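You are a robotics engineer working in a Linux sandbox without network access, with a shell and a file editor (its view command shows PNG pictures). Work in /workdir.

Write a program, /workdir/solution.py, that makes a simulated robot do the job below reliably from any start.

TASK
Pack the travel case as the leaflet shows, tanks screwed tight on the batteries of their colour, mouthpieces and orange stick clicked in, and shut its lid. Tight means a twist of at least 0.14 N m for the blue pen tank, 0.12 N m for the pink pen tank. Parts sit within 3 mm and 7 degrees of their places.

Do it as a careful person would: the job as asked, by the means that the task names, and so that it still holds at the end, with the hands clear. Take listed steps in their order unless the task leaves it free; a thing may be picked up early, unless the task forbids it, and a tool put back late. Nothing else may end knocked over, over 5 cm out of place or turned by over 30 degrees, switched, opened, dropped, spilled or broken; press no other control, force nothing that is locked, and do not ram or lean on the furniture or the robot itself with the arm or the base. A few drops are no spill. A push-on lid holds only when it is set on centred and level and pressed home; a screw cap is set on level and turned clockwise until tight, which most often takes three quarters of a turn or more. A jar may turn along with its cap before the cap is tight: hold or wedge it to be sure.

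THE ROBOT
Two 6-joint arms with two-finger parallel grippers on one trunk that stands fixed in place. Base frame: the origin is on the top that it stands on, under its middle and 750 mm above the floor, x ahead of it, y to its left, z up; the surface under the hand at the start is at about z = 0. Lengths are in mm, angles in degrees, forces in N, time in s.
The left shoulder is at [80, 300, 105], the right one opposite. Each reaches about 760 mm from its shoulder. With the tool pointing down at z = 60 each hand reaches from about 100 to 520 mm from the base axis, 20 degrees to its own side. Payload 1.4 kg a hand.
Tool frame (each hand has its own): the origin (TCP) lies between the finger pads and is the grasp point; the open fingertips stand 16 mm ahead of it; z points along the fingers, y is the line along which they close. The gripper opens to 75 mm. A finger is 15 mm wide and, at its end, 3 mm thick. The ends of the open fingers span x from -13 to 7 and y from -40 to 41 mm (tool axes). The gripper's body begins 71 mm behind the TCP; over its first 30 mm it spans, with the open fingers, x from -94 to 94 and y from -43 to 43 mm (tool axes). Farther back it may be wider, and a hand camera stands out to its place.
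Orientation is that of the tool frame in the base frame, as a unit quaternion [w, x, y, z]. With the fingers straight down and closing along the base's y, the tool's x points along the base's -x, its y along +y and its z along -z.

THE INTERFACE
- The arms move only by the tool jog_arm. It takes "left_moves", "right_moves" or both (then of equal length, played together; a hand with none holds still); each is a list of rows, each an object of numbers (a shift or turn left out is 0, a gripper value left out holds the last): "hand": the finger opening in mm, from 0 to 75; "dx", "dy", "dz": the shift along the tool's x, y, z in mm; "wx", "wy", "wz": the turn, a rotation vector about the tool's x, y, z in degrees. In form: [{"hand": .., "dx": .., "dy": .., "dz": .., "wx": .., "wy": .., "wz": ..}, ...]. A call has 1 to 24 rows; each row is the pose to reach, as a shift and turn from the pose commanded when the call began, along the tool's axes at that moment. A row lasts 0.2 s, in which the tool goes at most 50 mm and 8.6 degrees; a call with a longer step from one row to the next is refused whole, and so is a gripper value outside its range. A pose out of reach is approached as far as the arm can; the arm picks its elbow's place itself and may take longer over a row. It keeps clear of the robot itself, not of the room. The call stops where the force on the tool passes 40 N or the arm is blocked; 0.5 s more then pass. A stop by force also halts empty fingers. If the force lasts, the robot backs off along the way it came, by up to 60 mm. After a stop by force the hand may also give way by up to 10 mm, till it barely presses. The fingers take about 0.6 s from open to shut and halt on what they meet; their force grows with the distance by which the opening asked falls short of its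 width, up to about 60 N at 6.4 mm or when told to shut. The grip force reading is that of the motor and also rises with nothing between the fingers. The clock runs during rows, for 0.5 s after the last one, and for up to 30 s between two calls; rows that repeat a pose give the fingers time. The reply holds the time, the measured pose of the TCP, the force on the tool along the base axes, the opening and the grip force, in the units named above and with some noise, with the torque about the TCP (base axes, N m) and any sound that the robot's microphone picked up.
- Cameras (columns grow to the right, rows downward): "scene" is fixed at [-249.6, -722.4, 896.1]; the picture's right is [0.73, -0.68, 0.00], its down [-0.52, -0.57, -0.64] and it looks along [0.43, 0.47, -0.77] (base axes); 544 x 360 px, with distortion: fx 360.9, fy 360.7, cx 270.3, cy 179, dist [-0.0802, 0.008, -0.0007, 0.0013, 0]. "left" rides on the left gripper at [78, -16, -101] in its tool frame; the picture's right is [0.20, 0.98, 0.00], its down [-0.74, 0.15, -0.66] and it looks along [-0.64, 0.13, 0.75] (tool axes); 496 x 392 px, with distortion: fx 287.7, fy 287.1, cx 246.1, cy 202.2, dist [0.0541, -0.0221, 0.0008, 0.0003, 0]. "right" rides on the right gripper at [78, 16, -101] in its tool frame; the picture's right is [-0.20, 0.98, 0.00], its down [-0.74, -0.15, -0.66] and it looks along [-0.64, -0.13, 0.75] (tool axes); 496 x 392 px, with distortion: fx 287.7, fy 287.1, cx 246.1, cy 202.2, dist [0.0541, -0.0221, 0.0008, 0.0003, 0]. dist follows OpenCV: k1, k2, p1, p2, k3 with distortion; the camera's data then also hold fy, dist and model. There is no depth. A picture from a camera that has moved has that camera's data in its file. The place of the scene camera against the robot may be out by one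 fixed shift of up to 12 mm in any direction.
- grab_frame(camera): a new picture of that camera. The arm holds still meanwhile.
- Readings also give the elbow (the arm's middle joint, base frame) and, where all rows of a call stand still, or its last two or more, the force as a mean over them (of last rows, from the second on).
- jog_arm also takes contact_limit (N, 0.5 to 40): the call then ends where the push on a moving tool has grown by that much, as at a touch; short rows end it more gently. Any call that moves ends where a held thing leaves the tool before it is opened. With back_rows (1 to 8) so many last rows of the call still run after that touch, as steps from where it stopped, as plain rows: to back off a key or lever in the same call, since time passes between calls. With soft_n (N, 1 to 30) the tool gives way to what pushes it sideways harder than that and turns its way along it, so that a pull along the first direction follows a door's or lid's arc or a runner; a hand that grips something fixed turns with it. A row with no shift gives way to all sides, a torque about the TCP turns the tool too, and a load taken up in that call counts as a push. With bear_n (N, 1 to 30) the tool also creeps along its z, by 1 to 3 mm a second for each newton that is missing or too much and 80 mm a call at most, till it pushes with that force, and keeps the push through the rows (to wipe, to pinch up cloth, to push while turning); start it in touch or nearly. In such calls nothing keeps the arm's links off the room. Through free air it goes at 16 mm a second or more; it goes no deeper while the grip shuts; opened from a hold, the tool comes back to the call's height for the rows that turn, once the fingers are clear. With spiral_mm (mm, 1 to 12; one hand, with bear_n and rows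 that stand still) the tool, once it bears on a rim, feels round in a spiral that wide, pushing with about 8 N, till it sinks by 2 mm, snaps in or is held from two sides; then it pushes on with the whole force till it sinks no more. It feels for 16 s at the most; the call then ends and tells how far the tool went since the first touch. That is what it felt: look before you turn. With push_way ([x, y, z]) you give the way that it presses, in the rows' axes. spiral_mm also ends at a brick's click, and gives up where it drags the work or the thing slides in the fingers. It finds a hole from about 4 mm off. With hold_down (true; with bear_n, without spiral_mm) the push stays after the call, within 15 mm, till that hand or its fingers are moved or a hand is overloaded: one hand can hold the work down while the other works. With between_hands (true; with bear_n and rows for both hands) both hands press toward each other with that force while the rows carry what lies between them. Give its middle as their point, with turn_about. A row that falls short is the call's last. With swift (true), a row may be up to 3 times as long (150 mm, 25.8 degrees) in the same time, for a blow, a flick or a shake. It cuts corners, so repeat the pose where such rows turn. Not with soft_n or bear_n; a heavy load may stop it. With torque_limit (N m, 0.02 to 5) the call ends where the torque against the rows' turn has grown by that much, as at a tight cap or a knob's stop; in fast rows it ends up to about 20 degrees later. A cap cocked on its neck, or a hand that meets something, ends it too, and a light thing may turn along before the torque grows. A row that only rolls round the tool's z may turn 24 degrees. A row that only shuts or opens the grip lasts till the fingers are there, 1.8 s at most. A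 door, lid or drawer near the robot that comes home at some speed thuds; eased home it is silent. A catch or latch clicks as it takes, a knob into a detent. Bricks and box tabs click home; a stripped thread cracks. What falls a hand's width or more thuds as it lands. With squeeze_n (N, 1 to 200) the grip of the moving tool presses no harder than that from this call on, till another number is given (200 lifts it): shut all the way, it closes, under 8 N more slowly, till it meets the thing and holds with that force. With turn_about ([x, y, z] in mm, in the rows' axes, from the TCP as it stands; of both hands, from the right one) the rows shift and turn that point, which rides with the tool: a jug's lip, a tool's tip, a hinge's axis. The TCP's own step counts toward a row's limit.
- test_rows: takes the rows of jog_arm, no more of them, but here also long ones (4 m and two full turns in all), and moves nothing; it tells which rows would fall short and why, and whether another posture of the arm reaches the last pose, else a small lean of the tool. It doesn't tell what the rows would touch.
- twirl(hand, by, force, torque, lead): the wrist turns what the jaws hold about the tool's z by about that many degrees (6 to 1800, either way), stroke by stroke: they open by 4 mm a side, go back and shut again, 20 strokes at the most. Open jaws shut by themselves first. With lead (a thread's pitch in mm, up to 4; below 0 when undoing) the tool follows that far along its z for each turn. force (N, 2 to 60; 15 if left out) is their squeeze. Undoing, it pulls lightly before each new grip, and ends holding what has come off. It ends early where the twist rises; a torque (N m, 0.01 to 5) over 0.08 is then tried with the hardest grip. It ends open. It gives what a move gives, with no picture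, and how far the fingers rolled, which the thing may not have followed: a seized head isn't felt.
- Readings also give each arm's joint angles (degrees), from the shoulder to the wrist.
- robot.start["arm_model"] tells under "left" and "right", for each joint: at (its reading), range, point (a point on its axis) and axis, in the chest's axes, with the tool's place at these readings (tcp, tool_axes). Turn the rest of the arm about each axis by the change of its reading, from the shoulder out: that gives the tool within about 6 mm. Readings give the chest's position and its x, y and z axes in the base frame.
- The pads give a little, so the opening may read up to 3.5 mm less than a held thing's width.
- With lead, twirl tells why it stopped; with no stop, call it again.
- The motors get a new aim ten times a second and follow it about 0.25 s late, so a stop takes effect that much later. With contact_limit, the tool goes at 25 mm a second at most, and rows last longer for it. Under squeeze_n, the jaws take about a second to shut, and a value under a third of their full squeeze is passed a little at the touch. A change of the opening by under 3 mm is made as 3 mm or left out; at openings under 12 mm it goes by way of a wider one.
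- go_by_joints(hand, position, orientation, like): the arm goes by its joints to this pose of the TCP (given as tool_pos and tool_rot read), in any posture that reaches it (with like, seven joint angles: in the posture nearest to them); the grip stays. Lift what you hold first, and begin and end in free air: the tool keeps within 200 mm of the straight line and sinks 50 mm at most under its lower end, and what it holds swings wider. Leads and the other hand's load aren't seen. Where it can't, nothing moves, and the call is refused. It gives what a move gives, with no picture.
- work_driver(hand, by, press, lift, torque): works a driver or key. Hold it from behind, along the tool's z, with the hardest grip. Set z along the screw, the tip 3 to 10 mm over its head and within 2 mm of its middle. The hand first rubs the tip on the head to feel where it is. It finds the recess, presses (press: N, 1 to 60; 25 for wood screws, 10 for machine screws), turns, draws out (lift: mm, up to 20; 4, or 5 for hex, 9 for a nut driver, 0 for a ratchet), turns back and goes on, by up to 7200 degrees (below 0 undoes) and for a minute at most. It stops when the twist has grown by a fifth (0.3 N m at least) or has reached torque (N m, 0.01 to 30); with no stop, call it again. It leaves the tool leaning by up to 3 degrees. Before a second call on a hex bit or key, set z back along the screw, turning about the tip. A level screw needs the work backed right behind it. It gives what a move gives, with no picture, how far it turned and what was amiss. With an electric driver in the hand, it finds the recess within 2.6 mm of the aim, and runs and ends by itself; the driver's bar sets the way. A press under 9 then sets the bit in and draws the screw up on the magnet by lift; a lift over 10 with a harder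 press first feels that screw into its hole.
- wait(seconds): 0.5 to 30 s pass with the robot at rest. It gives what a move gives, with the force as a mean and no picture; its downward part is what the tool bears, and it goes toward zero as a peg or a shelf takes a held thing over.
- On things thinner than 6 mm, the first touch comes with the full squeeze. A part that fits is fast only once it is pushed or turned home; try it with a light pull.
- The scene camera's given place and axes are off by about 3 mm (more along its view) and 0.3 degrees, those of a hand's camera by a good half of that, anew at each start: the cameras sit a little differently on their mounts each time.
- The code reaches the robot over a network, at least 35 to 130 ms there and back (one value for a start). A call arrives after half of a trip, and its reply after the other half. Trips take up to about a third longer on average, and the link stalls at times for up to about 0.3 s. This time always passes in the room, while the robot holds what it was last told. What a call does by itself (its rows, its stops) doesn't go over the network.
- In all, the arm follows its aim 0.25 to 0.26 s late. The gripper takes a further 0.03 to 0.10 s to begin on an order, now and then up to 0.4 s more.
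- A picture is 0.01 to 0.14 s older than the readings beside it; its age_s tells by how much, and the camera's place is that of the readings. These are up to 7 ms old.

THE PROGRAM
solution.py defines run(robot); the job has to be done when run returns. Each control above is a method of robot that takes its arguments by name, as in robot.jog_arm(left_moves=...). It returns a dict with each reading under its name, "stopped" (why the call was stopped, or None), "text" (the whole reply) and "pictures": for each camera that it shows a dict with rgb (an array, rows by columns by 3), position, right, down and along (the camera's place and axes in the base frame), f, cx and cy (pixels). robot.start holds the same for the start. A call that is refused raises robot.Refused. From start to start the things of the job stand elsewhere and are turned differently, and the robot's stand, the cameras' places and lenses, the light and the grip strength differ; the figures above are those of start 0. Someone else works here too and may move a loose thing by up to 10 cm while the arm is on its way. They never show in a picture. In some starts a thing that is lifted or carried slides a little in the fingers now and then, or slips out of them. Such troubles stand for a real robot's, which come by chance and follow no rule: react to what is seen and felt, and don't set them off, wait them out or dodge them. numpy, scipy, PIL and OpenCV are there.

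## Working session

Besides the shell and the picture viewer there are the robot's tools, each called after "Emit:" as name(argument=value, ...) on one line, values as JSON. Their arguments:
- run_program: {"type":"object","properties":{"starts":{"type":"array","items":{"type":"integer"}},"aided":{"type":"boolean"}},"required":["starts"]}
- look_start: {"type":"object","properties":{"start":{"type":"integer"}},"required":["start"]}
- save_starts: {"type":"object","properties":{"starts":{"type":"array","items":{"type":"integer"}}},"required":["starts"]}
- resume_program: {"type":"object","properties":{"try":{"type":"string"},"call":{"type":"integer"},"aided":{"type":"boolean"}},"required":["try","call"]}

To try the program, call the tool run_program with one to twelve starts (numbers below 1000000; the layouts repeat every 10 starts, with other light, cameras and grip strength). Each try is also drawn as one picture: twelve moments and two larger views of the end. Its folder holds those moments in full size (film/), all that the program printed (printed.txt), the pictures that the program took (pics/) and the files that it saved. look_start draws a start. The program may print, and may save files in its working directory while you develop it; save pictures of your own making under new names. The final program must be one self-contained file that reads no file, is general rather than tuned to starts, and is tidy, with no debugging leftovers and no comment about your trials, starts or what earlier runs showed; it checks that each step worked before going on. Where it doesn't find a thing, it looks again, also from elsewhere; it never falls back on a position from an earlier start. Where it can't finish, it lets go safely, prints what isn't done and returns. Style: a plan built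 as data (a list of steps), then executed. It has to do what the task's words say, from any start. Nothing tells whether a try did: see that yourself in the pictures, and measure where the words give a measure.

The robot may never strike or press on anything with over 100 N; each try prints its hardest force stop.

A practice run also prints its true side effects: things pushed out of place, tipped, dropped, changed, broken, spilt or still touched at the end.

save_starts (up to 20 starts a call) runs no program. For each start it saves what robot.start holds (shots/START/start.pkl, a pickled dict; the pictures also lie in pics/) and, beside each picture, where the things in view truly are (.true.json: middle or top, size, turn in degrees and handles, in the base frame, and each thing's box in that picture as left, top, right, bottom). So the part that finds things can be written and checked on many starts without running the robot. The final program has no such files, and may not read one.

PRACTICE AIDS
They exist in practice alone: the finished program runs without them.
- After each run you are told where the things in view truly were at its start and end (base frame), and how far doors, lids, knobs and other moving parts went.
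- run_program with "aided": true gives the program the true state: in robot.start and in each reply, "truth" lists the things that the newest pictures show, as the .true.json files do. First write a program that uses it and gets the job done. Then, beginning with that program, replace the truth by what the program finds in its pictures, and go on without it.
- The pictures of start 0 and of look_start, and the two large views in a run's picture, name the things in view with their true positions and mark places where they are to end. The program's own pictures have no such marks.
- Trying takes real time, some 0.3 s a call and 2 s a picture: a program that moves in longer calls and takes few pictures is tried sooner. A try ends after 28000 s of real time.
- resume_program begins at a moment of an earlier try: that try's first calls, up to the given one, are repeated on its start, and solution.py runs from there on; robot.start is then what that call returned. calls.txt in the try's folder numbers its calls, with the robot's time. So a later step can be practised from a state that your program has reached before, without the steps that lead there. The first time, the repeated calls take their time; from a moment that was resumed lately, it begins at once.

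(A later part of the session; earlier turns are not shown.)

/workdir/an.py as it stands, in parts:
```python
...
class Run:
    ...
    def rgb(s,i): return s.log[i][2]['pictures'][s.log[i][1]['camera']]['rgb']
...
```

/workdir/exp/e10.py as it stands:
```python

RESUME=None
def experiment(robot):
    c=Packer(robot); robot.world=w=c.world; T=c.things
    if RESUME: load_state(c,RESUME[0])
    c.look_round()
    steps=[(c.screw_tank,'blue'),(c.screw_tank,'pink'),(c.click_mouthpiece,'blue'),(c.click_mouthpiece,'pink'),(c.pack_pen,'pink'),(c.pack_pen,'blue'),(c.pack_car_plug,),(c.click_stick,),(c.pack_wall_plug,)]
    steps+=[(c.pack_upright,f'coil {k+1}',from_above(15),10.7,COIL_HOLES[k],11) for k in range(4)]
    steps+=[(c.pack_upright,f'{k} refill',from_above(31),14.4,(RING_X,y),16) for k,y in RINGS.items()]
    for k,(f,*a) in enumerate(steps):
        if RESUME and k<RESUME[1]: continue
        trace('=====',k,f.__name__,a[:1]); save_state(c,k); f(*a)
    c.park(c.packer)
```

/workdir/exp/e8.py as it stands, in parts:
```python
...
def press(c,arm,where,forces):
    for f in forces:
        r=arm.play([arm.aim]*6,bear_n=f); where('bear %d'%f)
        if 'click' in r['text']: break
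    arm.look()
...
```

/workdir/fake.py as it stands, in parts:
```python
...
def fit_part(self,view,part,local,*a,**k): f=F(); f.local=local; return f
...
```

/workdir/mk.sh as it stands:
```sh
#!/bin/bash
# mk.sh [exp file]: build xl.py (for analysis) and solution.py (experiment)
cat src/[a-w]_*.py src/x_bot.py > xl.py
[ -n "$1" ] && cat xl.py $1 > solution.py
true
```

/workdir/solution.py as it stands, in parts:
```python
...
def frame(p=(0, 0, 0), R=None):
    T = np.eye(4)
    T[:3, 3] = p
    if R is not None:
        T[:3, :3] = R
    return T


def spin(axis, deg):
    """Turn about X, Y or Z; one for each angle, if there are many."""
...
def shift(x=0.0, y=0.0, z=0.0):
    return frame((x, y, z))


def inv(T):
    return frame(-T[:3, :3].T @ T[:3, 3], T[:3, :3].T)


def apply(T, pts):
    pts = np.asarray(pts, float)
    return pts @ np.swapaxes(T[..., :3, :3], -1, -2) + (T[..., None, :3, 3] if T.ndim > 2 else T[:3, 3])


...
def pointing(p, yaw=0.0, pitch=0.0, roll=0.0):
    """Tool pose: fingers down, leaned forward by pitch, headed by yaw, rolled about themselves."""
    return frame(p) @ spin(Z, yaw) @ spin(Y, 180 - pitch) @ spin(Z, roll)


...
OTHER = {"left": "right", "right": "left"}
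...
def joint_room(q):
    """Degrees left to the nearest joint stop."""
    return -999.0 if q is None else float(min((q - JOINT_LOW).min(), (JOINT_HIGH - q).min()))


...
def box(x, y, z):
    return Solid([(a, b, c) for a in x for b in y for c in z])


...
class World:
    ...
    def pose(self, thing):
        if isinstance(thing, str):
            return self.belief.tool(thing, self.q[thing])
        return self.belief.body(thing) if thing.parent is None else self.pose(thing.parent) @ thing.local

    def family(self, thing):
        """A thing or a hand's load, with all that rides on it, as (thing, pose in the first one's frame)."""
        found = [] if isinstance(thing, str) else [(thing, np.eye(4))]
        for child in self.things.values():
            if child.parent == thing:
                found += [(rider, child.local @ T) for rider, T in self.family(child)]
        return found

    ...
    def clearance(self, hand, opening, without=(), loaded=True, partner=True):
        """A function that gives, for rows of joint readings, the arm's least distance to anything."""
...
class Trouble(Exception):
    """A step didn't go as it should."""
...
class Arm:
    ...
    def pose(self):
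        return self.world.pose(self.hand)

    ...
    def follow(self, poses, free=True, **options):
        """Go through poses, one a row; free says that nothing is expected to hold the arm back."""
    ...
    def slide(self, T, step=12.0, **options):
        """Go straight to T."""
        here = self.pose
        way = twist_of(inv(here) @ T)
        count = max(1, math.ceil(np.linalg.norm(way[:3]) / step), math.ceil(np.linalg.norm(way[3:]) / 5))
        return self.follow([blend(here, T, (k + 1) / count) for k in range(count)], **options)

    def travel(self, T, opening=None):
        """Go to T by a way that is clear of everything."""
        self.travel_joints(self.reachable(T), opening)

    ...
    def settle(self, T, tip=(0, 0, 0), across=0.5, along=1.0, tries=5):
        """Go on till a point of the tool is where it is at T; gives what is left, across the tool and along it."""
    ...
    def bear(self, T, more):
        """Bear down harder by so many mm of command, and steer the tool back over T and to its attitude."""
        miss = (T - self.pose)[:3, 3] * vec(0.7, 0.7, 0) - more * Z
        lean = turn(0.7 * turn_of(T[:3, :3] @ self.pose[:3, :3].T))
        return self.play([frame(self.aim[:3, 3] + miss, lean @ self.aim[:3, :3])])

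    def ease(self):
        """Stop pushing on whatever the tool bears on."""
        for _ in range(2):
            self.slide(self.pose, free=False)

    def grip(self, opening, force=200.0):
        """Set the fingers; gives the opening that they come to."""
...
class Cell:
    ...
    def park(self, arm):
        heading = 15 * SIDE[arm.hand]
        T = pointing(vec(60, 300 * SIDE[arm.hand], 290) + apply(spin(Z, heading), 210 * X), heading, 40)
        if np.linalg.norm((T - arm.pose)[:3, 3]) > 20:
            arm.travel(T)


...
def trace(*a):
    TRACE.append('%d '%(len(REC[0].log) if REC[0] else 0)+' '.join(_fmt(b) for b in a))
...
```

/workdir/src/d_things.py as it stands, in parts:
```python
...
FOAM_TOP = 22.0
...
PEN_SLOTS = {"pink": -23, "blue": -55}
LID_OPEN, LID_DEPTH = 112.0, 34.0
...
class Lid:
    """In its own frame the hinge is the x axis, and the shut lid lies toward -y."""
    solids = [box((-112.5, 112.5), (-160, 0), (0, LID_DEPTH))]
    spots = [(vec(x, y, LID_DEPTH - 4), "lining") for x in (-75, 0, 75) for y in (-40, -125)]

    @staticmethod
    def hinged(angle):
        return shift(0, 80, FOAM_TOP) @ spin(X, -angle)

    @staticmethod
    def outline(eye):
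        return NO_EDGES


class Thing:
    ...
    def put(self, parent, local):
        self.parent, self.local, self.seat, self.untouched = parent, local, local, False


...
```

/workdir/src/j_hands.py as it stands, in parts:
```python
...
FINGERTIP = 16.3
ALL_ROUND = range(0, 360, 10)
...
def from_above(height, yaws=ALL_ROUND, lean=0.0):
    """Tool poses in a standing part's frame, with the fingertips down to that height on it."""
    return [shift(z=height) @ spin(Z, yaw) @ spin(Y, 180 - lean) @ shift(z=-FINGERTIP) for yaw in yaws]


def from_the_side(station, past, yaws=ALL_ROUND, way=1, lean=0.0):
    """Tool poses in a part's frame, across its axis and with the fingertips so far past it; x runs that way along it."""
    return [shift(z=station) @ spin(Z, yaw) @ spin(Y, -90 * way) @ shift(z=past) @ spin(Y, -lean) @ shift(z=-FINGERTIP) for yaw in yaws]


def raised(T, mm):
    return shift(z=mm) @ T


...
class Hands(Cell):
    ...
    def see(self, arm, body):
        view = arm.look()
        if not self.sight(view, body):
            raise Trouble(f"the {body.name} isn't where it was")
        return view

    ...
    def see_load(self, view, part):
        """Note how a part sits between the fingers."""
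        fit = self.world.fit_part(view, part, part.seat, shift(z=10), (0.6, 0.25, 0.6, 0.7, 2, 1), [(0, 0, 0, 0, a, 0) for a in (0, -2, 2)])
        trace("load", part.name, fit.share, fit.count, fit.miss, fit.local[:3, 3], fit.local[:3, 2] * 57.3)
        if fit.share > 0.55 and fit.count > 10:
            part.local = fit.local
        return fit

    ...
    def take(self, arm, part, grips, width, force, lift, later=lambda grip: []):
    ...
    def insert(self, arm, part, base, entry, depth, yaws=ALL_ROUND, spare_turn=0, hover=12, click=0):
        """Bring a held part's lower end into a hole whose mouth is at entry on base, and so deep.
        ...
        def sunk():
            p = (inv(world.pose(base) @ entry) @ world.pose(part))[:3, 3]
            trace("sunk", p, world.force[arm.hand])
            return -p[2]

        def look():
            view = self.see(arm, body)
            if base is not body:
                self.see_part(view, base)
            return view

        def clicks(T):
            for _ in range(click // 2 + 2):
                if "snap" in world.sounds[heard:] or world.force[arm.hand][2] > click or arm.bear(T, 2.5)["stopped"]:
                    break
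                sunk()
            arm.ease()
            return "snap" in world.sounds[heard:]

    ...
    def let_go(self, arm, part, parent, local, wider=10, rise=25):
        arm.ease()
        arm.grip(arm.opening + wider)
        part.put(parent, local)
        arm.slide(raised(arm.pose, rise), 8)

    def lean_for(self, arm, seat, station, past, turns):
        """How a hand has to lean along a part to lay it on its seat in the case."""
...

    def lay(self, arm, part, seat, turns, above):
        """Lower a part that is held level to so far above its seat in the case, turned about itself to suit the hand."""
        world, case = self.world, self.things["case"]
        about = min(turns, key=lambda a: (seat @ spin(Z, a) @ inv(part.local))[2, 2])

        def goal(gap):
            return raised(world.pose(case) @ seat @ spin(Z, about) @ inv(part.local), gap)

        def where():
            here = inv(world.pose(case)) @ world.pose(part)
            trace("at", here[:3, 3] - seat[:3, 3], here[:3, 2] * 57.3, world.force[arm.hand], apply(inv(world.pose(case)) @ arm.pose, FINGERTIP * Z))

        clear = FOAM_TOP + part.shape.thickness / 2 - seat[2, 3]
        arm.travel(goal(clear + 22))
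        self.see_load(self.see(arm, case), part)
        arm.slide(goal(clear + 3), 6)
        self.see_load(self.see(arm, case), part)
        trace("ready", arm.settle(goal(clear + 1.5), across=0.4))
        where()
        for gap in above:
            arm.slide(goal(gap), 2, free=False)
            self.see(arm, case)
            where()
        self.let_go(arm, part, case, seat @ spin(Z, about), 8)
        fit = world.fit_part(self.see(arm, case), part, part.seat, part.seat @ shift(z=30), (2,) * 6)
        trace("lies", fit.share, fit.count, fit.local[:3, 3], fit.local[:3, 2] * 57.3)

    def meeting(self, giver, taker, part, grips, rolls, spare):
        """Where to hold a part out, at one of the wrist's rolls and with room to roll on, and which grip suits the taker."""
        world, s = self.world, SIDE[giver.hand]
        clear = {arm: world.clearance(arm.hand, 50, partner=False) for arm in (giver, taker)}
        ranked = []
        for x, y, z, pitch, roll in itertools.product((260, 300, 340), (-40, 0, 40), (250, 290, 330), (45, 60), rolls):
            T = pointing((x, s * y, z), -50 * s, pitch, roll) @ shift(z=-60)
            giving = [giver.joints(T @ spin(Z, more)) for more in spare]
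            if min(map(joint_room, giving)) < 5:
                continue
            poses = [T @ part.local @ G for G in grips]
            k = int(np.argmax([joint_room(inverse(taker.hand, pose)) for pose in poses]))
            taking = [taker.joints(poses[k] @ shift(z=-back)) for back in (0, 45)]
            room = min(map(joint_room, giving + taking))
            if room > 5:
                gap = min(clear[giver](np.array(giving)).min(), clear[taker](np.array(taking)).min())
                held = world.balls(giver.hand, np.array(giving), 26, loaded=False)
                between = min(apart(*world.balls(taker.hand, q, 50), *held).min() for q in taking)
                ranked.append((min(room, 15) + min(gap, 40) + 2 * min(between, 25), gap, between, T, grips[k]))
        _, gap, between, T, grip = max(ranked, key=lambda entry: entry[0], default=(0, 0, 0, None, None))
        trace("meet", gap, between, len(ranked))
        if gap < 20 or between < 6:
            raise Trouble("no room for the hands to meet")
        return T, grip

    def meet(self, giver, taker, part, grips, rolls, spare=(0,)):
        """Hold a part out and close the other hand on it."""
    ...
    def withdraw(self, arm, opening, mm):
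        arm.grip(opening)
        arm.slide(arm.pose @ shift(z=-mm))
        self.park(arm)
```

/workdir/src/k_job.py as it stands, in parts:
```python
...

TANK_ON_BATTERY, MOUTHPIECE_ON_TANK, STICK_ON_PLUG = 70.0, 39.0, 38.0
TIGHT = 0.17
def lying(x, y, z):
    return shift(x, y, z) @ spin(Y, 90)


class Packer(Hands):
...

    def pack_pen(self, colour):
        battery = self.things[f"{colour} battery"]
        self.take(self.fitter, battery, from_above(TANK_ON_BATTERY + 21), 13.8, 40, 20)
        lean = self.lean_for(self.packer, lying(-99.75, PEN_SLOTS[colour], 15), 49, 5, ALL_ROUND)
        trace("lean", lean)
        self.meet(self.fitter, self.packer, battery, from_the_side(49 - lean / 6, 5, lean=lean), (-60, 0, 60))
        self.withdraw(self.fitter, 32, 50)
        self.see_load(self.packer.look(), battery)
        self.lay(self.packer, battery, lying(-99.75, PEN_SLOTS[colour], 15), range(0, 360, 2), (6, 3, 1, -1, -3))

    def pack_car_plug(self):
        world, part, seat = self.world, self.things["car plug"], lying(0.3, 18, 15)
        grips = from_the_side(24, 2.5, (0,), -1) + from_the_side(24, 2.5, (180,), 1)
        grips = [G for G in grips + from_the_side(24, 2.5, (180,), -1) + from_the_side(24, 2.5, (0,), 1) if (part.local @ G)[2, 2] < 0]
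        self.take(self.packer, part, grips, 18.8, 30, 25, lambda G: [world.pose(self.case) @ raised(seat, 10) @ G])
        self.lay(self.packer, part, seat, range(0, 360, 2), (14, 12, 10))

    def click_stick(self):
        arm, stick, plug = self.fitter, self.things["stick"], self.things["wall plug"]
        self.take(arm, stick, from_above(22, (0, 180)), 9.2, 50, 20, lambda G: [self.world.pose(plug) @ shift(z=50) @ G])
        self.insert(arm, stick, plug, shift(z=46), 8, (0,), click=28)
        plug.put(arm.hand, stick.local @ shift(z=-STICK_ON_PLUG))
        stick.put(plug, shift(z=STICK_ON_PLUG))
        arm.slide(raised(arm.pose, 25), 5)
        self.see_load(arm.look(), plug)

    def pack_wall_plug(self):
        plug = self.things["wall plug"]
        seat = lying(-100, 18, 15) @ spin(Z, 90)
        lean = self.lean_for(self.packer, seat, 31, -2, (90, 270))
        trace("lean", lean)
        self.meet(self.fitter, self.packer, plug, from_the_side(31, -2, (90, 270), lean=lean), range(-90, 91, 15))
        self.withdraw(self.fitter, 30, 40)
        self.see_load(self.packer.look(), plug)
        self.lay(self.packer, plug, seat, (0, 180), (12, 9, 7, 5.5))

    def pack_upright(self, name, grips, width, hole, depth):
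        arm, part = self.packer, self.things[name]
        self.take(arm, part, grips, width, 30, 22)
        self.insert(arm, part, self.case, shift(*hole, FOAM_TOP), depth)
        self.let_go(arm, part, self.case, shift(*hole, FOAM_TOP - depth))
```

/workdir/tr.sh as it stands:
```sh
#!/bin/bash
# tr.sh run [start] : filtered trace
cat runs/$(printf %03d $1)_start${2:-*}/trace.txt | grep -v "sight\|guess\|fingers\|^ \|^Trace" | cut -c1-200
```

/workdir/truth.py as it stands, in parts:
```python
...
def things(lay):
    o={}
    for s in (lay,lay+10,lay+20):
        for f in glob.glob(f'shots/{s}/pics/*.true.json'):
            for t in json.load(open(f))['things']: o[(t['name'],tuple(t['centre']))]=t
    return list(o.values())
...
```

```bash
cd /workdir; sed -n 84,160p src/a_kin.py
```

```text
def pointing(p, yaw=0.0, pitch=0.0, roll=0.0):
    """Tool pose: fingers down, leaned forward by pitch, headed by yaw, rolled about themselves."""
    return frame(p) @ spin(Z, yaw) @ spin(Y, 180 - pitch) @ spin(Z, roll)


# ---------------------------------------------------------------- arm model

SIDE = {"left": 1.0, "right": -1.0}
OTHER = {"left": "right", "right": "left"}
JOINT_REACH = vec(5, 6, 6, 4, 3, 2)
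JOINT_LOW = vec(-148, -88, 2, -88, 2, -118)
JOINT_HIGH = vec(173, 118, 175, 88, 178, 118)
UPPER_ARM, FOREARM, WRIST = 264.0, (-60.0, 245.0), 74.0
HAND = vec(44.0, 0.0, 166.0)
MOUNT = {hand: shift(77.7, -16.1 * s, -100.7) @ spin(Z, 168.3 * s) @ spin(Y, 41.03) @ spin(Z, -90) for hand, s in SIDE.items()}
LINK_WEIGHTS = ((1, 13, (0, 0, 132)), (2, 10, (-50, 0, 120)), (3, 4.5, (-20, 0, 60)), (4, 4, (0, 0, 10)), (5, 7, (0, 0, 70)))


def links(hand, q):
    """Frames of the six links and, last, of the tool."""
    s, q = SIDE[hand], np.transpose(q)
    steps = [shift(60, 300 * s, 105) @ spin(Z, -s * q[0]),
             shift(20) @ spin(Y, q[1]),
             shift(z=UPPER_ARM) @ spin(Y, q[2]),
             shift(FOREARM[0], 0, FOREARM[1]) @ spin(Y, q[3]),
             shift(z=WRIST) @ spin(X, -s * (q[4] - 90)),
             spin(Z, -s * q[5]),
             frame(HAND)]
    out = [steps[0]]
    for step in steps[1:]:
        out.append(out[-1] @ step)
    return out


def forward(hand, q):
    return links(hand, q)[-1]


def weight_torques(hand, q):
    """What the arm's own weight asks of each joint, roughly, in N m."""
    s, L = SIDE[hand], links(hand, q)
    axes = [-s * L[0][..., :3, 2], L[1][..., :3, 1], L[2][..., :3, 1], L[3][..., :3, 1], -s * L[4][..., :3, 0], -s * L[5][..., :3, 2]]
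    torques = np.zeros(np.shape(q))
    for k, weight, centre in LINK_WEIGHTS:
        at = (L[k] @ np.r_[centre, 1])[..., :3]
        for j in range(1, k + 1):
            arm = at - L[j][..., :3, 3]
            torques[..., j] += weight * (axes[j][..., 1] * arm[..., 0] - axes[j][..., 0] * arm[..., 1]) / 1000
    return torques


def inverse(hand, T):
    """Joint angles for a tool pose, or None if it is too far; the joints' ranges aren't applied."""
    s = SIDE[hand]
    w = apply(T, -HAND) - vec(60, 300 * s, 105)
    heading = math.degrees(math.atan2(w[1], w[0]))
    R = turn(-Z * heading) @ T[:3, :3]
    lean = math.degrees(math.atan2(R[0, 2], R[2, 2]))
    lean = (lean + 45) % 360 - 45
    side = math.degrees(math.asin(np.clip(-R[1, 2], -1, 1)))
    roll = math.degrees(math.atan2(R[1, 0], R[1, 1]))
    r = math.hypot(w[0], w[1]) - 20 - WRIST * math.sin(math.radians(lean))
    h = w[2] - WRIST * math.cos(math.radians(lean))
    fore = math.hypot(*FOREARM)
    c = (r * r + h * h - UPPER_ARM ** 2 - fore ** 2) / (2 * UPPER_ARM * fore)
    if abs(c) > 1:
        return None
    bend = math.acos(c)
    q2 = math.degrees(math.atan2(r, h) - math.atan2(fore * math.sin(bend), UPPER_ARM + fore * math.cos(bend)))
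    q3 = math.degrees(bend - math.atan2(*FOREARM))
    return vec(-s * heading, q2, q3, lean - q2 - q3, 90 - s * side, -s * roll)


def joint_room(q):
    """Degrees left to the nearest joint stop."""
    return -999.0 if q is None else float(min((q - JOINT_LOW).min(), (JOINT_HIGH - q).min()))
```

```bash
cd /workdir; ./tr.sh 22 0; python3 - <<'E'
from an import *
r=Run(22,0)
ii=[i for i,e in enumerate(r.log) if e[0]=='grab_frame'][-12:]
for i in ii:
    e=r.log[i]; print(i,e[1],[ {k:v for k,v in t.items() if k!='box'} for t in e[2].get('truth',[]) if 'lid' in str(t)][:1] if isinstance(e[2].get('truth'),list) else str(e[2].get('truth'))[:300])
ims=[cv2.resize(r.rgb(i)[60:260,120:420],(450,300)) for i in ii[1::2]]
cv2.imwrite('v/a.png',cv2.cvtColor(np.vstack([np.hstack(ims[:3]),np.hstack(ims[3:])]),cv2.COLOR_RGB2BGR))
E
```

```text
47 left -80 [35.58 5.78 270 75 -90]
54 100 [-0.70 1.10 0.20] [{'name': 'travel case', 'centre': [213.0, -240.0, 11.0], 'size': [225.0, 160.0, 22.0], 'yaw': -87.0, 'tilt': 0, 'foot_top_z': [0.0, 22.0]}]
57 88 [5.70 -4.60 -0.60] [{'name': 'travel case', 'centre': [213.0, -240.0, 11.0], 'size': [225.0, 160.0, 22.0], 'yaw': -87.0, 'tilt': 0, 'foot_top_z': [0.0, 22.0]}]
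60 76 [1.40 -0.70 -1.10] [{'name': 'travel case', 'centre': [213.0, -240.0, 11.0], 'size': [225.0, 160.0, 22.0], 'yaw': -87.0, 'tilt': 0, 'foot_top_z': [0.0, 22.0]}]
63 64 [0.40 -1.50 0.00] [{'name': 'travel case', 'centre': [213.0, -240.0, 11.0], 'size': [225.0, 160.0, 22.0], 'yaw': -87.0, 'tilt': 0, 'foot_top_z': [0.0, 22.0]}]
66 50 [-1.60 2.50 0.20] [{'name': 'travel case', 'centre': [213.0, -240.0, 11.0], 'size': [225.0, 160.0, 22.0], 'yaw': -87.0, 'tilt': 0, 'foot_top_z': [0.0, 22.0]}]
51 {'camera': 'left'} [{'name': 'travel case lid', 'centre': [349.0, -233.0, 88.0], 'moves': 'turns', 'axis': [-0.05, 1.0, 0.0], 'pivot': [294.0, -236.0, 22.0], 'now': 112.0, 'shut_open': [0.0, 112.0]}]
52 {'camera': 'scene'} [{'name': 'travel case lid', 'centre': [349.0, -233.0, 88.0], 'moves': 'turns', 'axis': [-0.05, 1.0, 0.0], 'pivot': [294.0, -236.0, 22.0], 'now': 112.0, 'shut_open': [0.0, 112.0]}]
54 {'camera': 'left'} [{'name': 'travel case lid', 'centre': [336.0, -234.0, 97.0], 'moves': 'turns', 'axis': [-0.05, 1.0, 0.0], 'pivot': [294.0, -236.0, 22.0], 'now': 101.4, 'shut_open': [0.0, 112.0]}]
55 {'camera': 'scene'} [{'name': 'travel case lid', 'centre': [336.0, -234.0, 97.0], 'moves': 'turns', 'axis': [-0.05, 1.0, 0.0], 'pivot': [294.0, -236.0, 22.0], 'now': 101.4, 'shut_open': [0.0, 112.0]}]
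57 {'camera': 'left'} [{'name': 'travel case lid', 'centre': [319.0, -234.0, 104.0], 'moves': 'turns', 'axis': [-0.05, 1.0, 0.0], 'pivot': [294.0, -236.0, 22.0], 'now': 89.2, 'shut_open': [0.0, 112.0]}]
58 {'camera': 'scene'} [{'name': 'travel case lid', 'centre': [319.0, -234.0, 104.0], 'moves': 'turns', 'axis': [-0.05, 1.0, 0.0], 'pivot': [294.0, -236.0, 22.0], 'now': 89.2, 'shut_open': [0.0, 112.0]}]
60 {'camera': 'left'} [{'name': 'travel case lid', 'centre': [300.0, -235.0, 107.0], 'moves': 'turns', 'axis': [-0.05, 1.0, 0.0], 'pivot': [294.0, -236.0, 22.0], 'now': 76.5, 'shut_open': [0.0, 112.0]}]
61 {'camera': 'scene'} [{'name': 'travel case lid', 'centre': [300.0, -235.0, 107.0], 'moves': 'turns', 'axis': [-0.05, 1.0, 0.0], 'pivot': [294.0, -236.0, 22.0], 'now': 76.4, 'shut_open': [0.0, 112.0]}]
63 {'camera': 'left'} [{'name': 'travel case lid', 'centre': [281.0, -236.0, 107.0], 'moves': 'turns', 'axis': [-0.05, 1.0, 0.0], 'pivot': [294.0, -236.0, 22.0], 'now': 63.6, 'shut_open': [0.0, 112.0]}]
64 {'camera': 'scene'} [{'name': 'travel case lid', 'centre': [281.0, -236.0, 107.0], 'moves': 'turns', 'axis': [-0.05, 1.0, 0.0], 'pivot': [294.0, -236.0, 22.0], 'now': 63.6, 'shut_open': [0.0, 112.0]}]
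66 {'camera': 'left'} [{'name': 'travel case lid', 'centre': [255.0, -238.0, 98.0], 'moves': 'turns', 'axis': [-0.05, 1.0, 0.0], 'pivot': [294.0, -236.0, 22.0], 'now': 45.2, 'shut_open': [0.0, 112.0]}]
67 {'camera': 'scene'} [{'name': 'travel case lid', 'centre': [251.0, -238.0, 96.0], 'moves': 'turns', 'axis': [-0.05, 1.0, 0.0], 'pivot': [294.0, -236.0, 22.0], 'now': 42.1, 'shut_open': [0.0, 112.0]}]
```

```bash
cd /workdir
python3 - <<'E'
p='src/j_hands.py'; s=open(p).read()
a=s.index("    def lay(self"); b=s.index("    def meeting(")
s=s[:a]+'''    def lay(self, arm, part, seat, turns, drop):
        """Lower a part that is held level to so far above its seat in the case, turned about itself to suit the hand."""
        world, case = self.world, self.things["case"]
        seat = seat @ spin(Z, min(turns, key=lambda a: (seat @ spin(Z, a) @ inv(part.local))[2, 2]))
        ends = np.outer((0, max(T[2, 3] + thing.shape.length for thing, T in world.family(part))), Z)

        def goal(gap, aside=(0, 0)):
            return world.pose(case) @ shift(*aside, gap) @ seat @ inv(part.local)

        def heights():
            off = apply(inv(world.pose(case)) @ world.pose(part), ends) - apply(seat, ends)
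            trace("at", off, world.force[arm.hand])
            return off[:, 2]

        clear = FOAM_TOP + part.shape.thickness / 2 - seat[2, 3]
        arm.travel(goal(clear + 22))
        self.see_load(self.see(arm, case), part)
        for aside in (0, 0), (0, 0), (1, 0), (-1, 0), (0, 1), (0, -1), (2, 0), (-2, 0):
            arm.slide(goal(clear + 4, aside), 6)
            self.see_load(self.see(arm, case), part)
            trace("ready", arm.settle(goal(clear + 2, aside), across=0.4))
            heights()
            arm.slide(goal(drop - 1.5, aside), 2, free=False)
            for _ in range(2):
                if heights().mean() > drop + 1.5:
                    arm.bear(goal(drop, aside), 2.5)
            self.see_load(self.see(arm, case), part)
            if heights().mean() < drop + 2 and heights().max() < drop + 4.5:
                break
        else:
            raise Trouble(f"the {part.name} doesn't go into its pocket")
        self.let_go(arm, part, case, seat, 8)
        fit = world.fit_part(self.see(arm, case), part, part.seat, part.seat @ shift(z=30), (2,) * 6)
        trace("lies", fit.share, fit.count, apply(fit.local, ends) - apply(seat, ends))

'''+s[b:]
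s=s.replace('''                if "snap" in world.sounds[heard:] or world.force[arm.hand][2] > click or arm.bear(T, 2.5)["stopped"]:
                    break
                sunk()
''','''                limit = click if sunk() > 2.2 else 12
                if "snap" in world.sounds[heard:] or world.force[arm.hand][2] > limit or arm.bear(T, 2.5)["stopped"]:
                    break
''')
open(p,'w').write(s)

p='src/k_job.py'; s=open(p).read()
s=s.replace("70.0, 39.0, 38.0","70.0, 39.0, 36.9")
a=s.index("    def pack_pen("); b=s.index("    def pack_upright(")
s=s[:a]+'''    def pack_pen(self, colour):
        battery, seat = self.things[f"{colour} battery"], lying(-99.75, PEN_SLOTS[colour], 19.7)
        self.take(self.fitter, battery, from_above(TANK_ON_BATTERY + 21), 13.8, 40, 20)
        lean = self.lean_for(self.packer, seat, 48, 5.5, ALL_ROUND)
        trace("lean", lean)
        self.meet(self.fitter, self.packer, battery, from_the_side(48 - lean / 6, 5.5, lean=lean), (-60, 0, 60))
        self.withdraw(self.fitter, 32, 50)
        self.see_load(self.packer.look(), battery)
        self.lay(self.packer, battery, seat, range(0, 360, 2), 0)

    def pack_car_plug(self):
        world, part, seat = self.world, self.things["car plug"], lying(0.3, 18, 22)
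        grips = [G for way in (-1, 1) for G in from_the_side(24, 2.5, (0, 180), way) if (part.local @ G)[2, 2] < 0]
        self.take(self.packer, part, grips, 18.8, 30, 25, lambda G: [world.pose(self.case) @ raised(seat, 3) @ G])
        self.lay(self.packer, part, seat, range(0, 360, 2), 3.5)

    def click_stick(self):
        arm, stick, plug = self.fitter, self.things["stick"], self.things["wall plug"]
        self.take(arm, stick, from_above(22, (0, 180)), 9, 50, 20, lambda G: [self.world.pose(plug) @ shift(z=50) @ G])
        self.insert(arm, stick, plug, shift(z=46), 9, (0,), click=28)
        plug.put(arm.hand, stick.local @ shift(z=-STICK_ON_PLUG))
        stick.put(plug, shift(z=STICK_ON_PLUG))
        arm.slide(raised(arm.pose, 25), 5)
        self.see_load(arm.look(), plug)

    def pack_wall_plug(self):
        plug, seat = self.things["wall plug"], lying(-100, 18, 23) @ spin(Z, 90)
        lean = self.lean_for(self.packer, seat, 31, -1, (90, 270))
        trace("lean", lean)
        self.meet(self.fitter, self.packer, plug, from_the_side(31, -1, (90, 270), lean=lean), range(-90, 91, 15))
        self.withdraw(self.fitter, 30, 40)
        self.see_load(self.packer.look(), plug)
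        self.lay(self.packer, plug, seat, (0, 180), 1)

'''+s[b:]+'''
    def swing_lid(self, first, last, places, pitches):
        """Push the lid from one angle to another with the shut fingertips, by whichever arm and attitude has most room."""
        world, lid = self.world, self.things["lid"]

        def tool(angle, place, R, gap=0):
            return frame(apply(world.pose(self.case) @ Lid.hinged(angle), (place, -140, LID_DEPTH + 2 + gap)), R) @ shift(z=-FINGERTIP)

        ranked, angles = [], np.linspace(first, last, 4)
        for arm in self.arms.values():
            clearances = []
            for angle in angles[::-1]:
                lid.local = Lid.hinged(angle)
                clearances.insert(0, world.clearance(arm.hand, 0, partner=False))
            for place, yaw, pitch, roll in itertools.product(places, range(0, 360, 30), pitches, range(-90, 91, 45)):
                R = pointing(0 * Z, yaw, pitch, roll)[:3, :3]
                if joint_room(arm.joints(tool(last, place, R))) > 4:
                    joints = [arm.joints(tool(angle, place, R, 22)) for angle in angles]
                    room = min(map(joint_room, joints))
                    if room > 4:
                        gap = min(clearance(q)[0] for clearance, q in zip(clearances, joints))
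                        ranked.append((min(room, 15) + 3 * min(gap, 16) - pitch / 10, gap, arm, place, R, (yaw, pitch, roll, room)))
        _, gap, arm, place, R, info = max(ranked, key=lambda entry: entry[0], default=(0,) * 6)
        trace("lid", gap, arm and arm.hand, place, info, len(ranked))
        if gap < 6:
            raise Trouble("no room to push the lid")
        self.park(self.arms[OTHER[arm.hand]])
        arm.grip(0, 20)
        arm.travel(tool(first, place, R, 22))
        arm.follow([tool(first, place, R, gap) for gap in (16, 10, 5)]
                   + [tool(angle, place, R) for angle in np.linspace(first, last, 2 + int((first - last) / 2))], free=False)
        lid.local = Lid.hinged(last)
        return arm

    def shut_lid(self):
        world, heard = self.world, len(self.world.sounds)
        arm = self.swing_lid(LID_OPEN, 40, (-90, 90), (15, 30, 45, 60, 75))
        arm.slide(frame(25 * world.pose(self.things["lid"])[:3, 2]) @ arm.pose)
        arm = self.swing_lid(40, 1, (0,), (0, 12, 24))
        here = arm.pose
        for _ in range(14):
            trace("press", apply(arm.pose, FINGERTIP * Z), world.force[arm.hand])
            if world.sounds[heard:] or world.force[arm.hand][2] > 28 or arm.bear(here, 2.5)["stopped"]:
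                break
        arm.ease()
        trace("eased", apply(arm.pose, FINGERTIP * Z), world.force[arm.hand])
        arm.slide(raised(arm.pose, 30))
        self.things["lid"].local = Lid.hinged(0)
        arm.look()
        self.park(arm)
'''
open(p,'w').write(s)
p='src/d_things.py'; s=open(p).read()
s=s.replace("return shift(0, 80, FOAM_TOP) @ spin(X, -angle)","return shift(0, 81, FOAM_TOP) @ spin(X, -angle)").replace("box((-112.5, 112.5), (-160, 0), (0, LID_DEPTH))","box((-112.5, 112.5), (-161, 0), (0, LID_DEPTH))")
open(p,'w').write(s)
p='exp/e10.py'; s=open(p).read()
s=s.replace("    for k,(f,*a)","    steps+=[(c.shut_lid,)]\n    for k,(f,*a)").replace("    c.park(c.packer)\n","")
open(p,'w').write(s)
E
./mk.sh exp/e10.py; for i in 0 1 2 3 4 5 6 7 8 9; do (mkdir -p /tmp/f$i; cd /tmp/f$i; ln -sf /workdir/{solution.py,truth.pkl,shots} .; python3 /workdir/fake.py $i; grep " lid " trace.txt) > /tmp/f$i.out 2>&1 & done; wait; cat /tmp/f?.out; nproc
```

```text
0 calls 527 pics 155 robot s 796 cpu 145.8
664 lid 10.72 left -90 [270 75 -45 37.17] 196
672 lid 19.22 right 0 [0 24 0 13.90] 33
1 calls 528 pics 155 robot s 801 cpu 148.0
666 lid 8.10 left -90 [270 60 -90 42.52] 197
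673 lid 18.67 right 0 [30 24 -90 15.48] 41
2 calls 504 pics 155 robot s 731 cpu 139.7
641 lid 16.28 right -90 [60 60 -90 24.27] 244
649 lid 20.24 right 0 [60 12 90 14.53] 75
3 calls 539 pics 155 robot s 798 cpu 145.6
676 lid 9.64 left -90 [270 75 -45 37.62] 181
684 lid 19.26 right 0 [0 24 0 11.39] 30
4 calls 520 pics 155 robot s 778 cpu 142.8
657 lid 9.11 left -90 [270 75 -45 36.50] 195
665 lid 19.28 right 0 [0 24 0 14.98] 35
5 calls 530 pics 155 robot s 791 cpu 147.2
669 lid 9.42 right -90 [90 60 90 11.39] 174
676 lid 19.15 right 0 [0 24 0 14.46] 33
6 calls 529 pics 155 robot s 797 cpu 147.4
667 lid 12.81 left -90 [270 75 -45 32.87] 221
674 lid 19.76 right 0 [30 24 -90 14.98] 43
7 calls 518 pics 155 robot s 740 cpu 128.3
654 lid 10.49 right -90 [60 30 -90 5.24] 234
662 lid 19.18 left 0 [270 24 -90 26.61] 68
8 calls 534 pics 155 robot s 809 cpu 149.7
673 lid 8.98 right -90 [90 45 90 17.25] 189
679 lid 19.18 right 0 [30 24 -90 16.14] 42
9 calls 526 pics 155 robot s 789 cpu 148.1
664 lid 8.10 left -90 [270 60 -90 44.84] 182
671 lid 19.22 right 0 [0 24 0 13.73] 32
2
```

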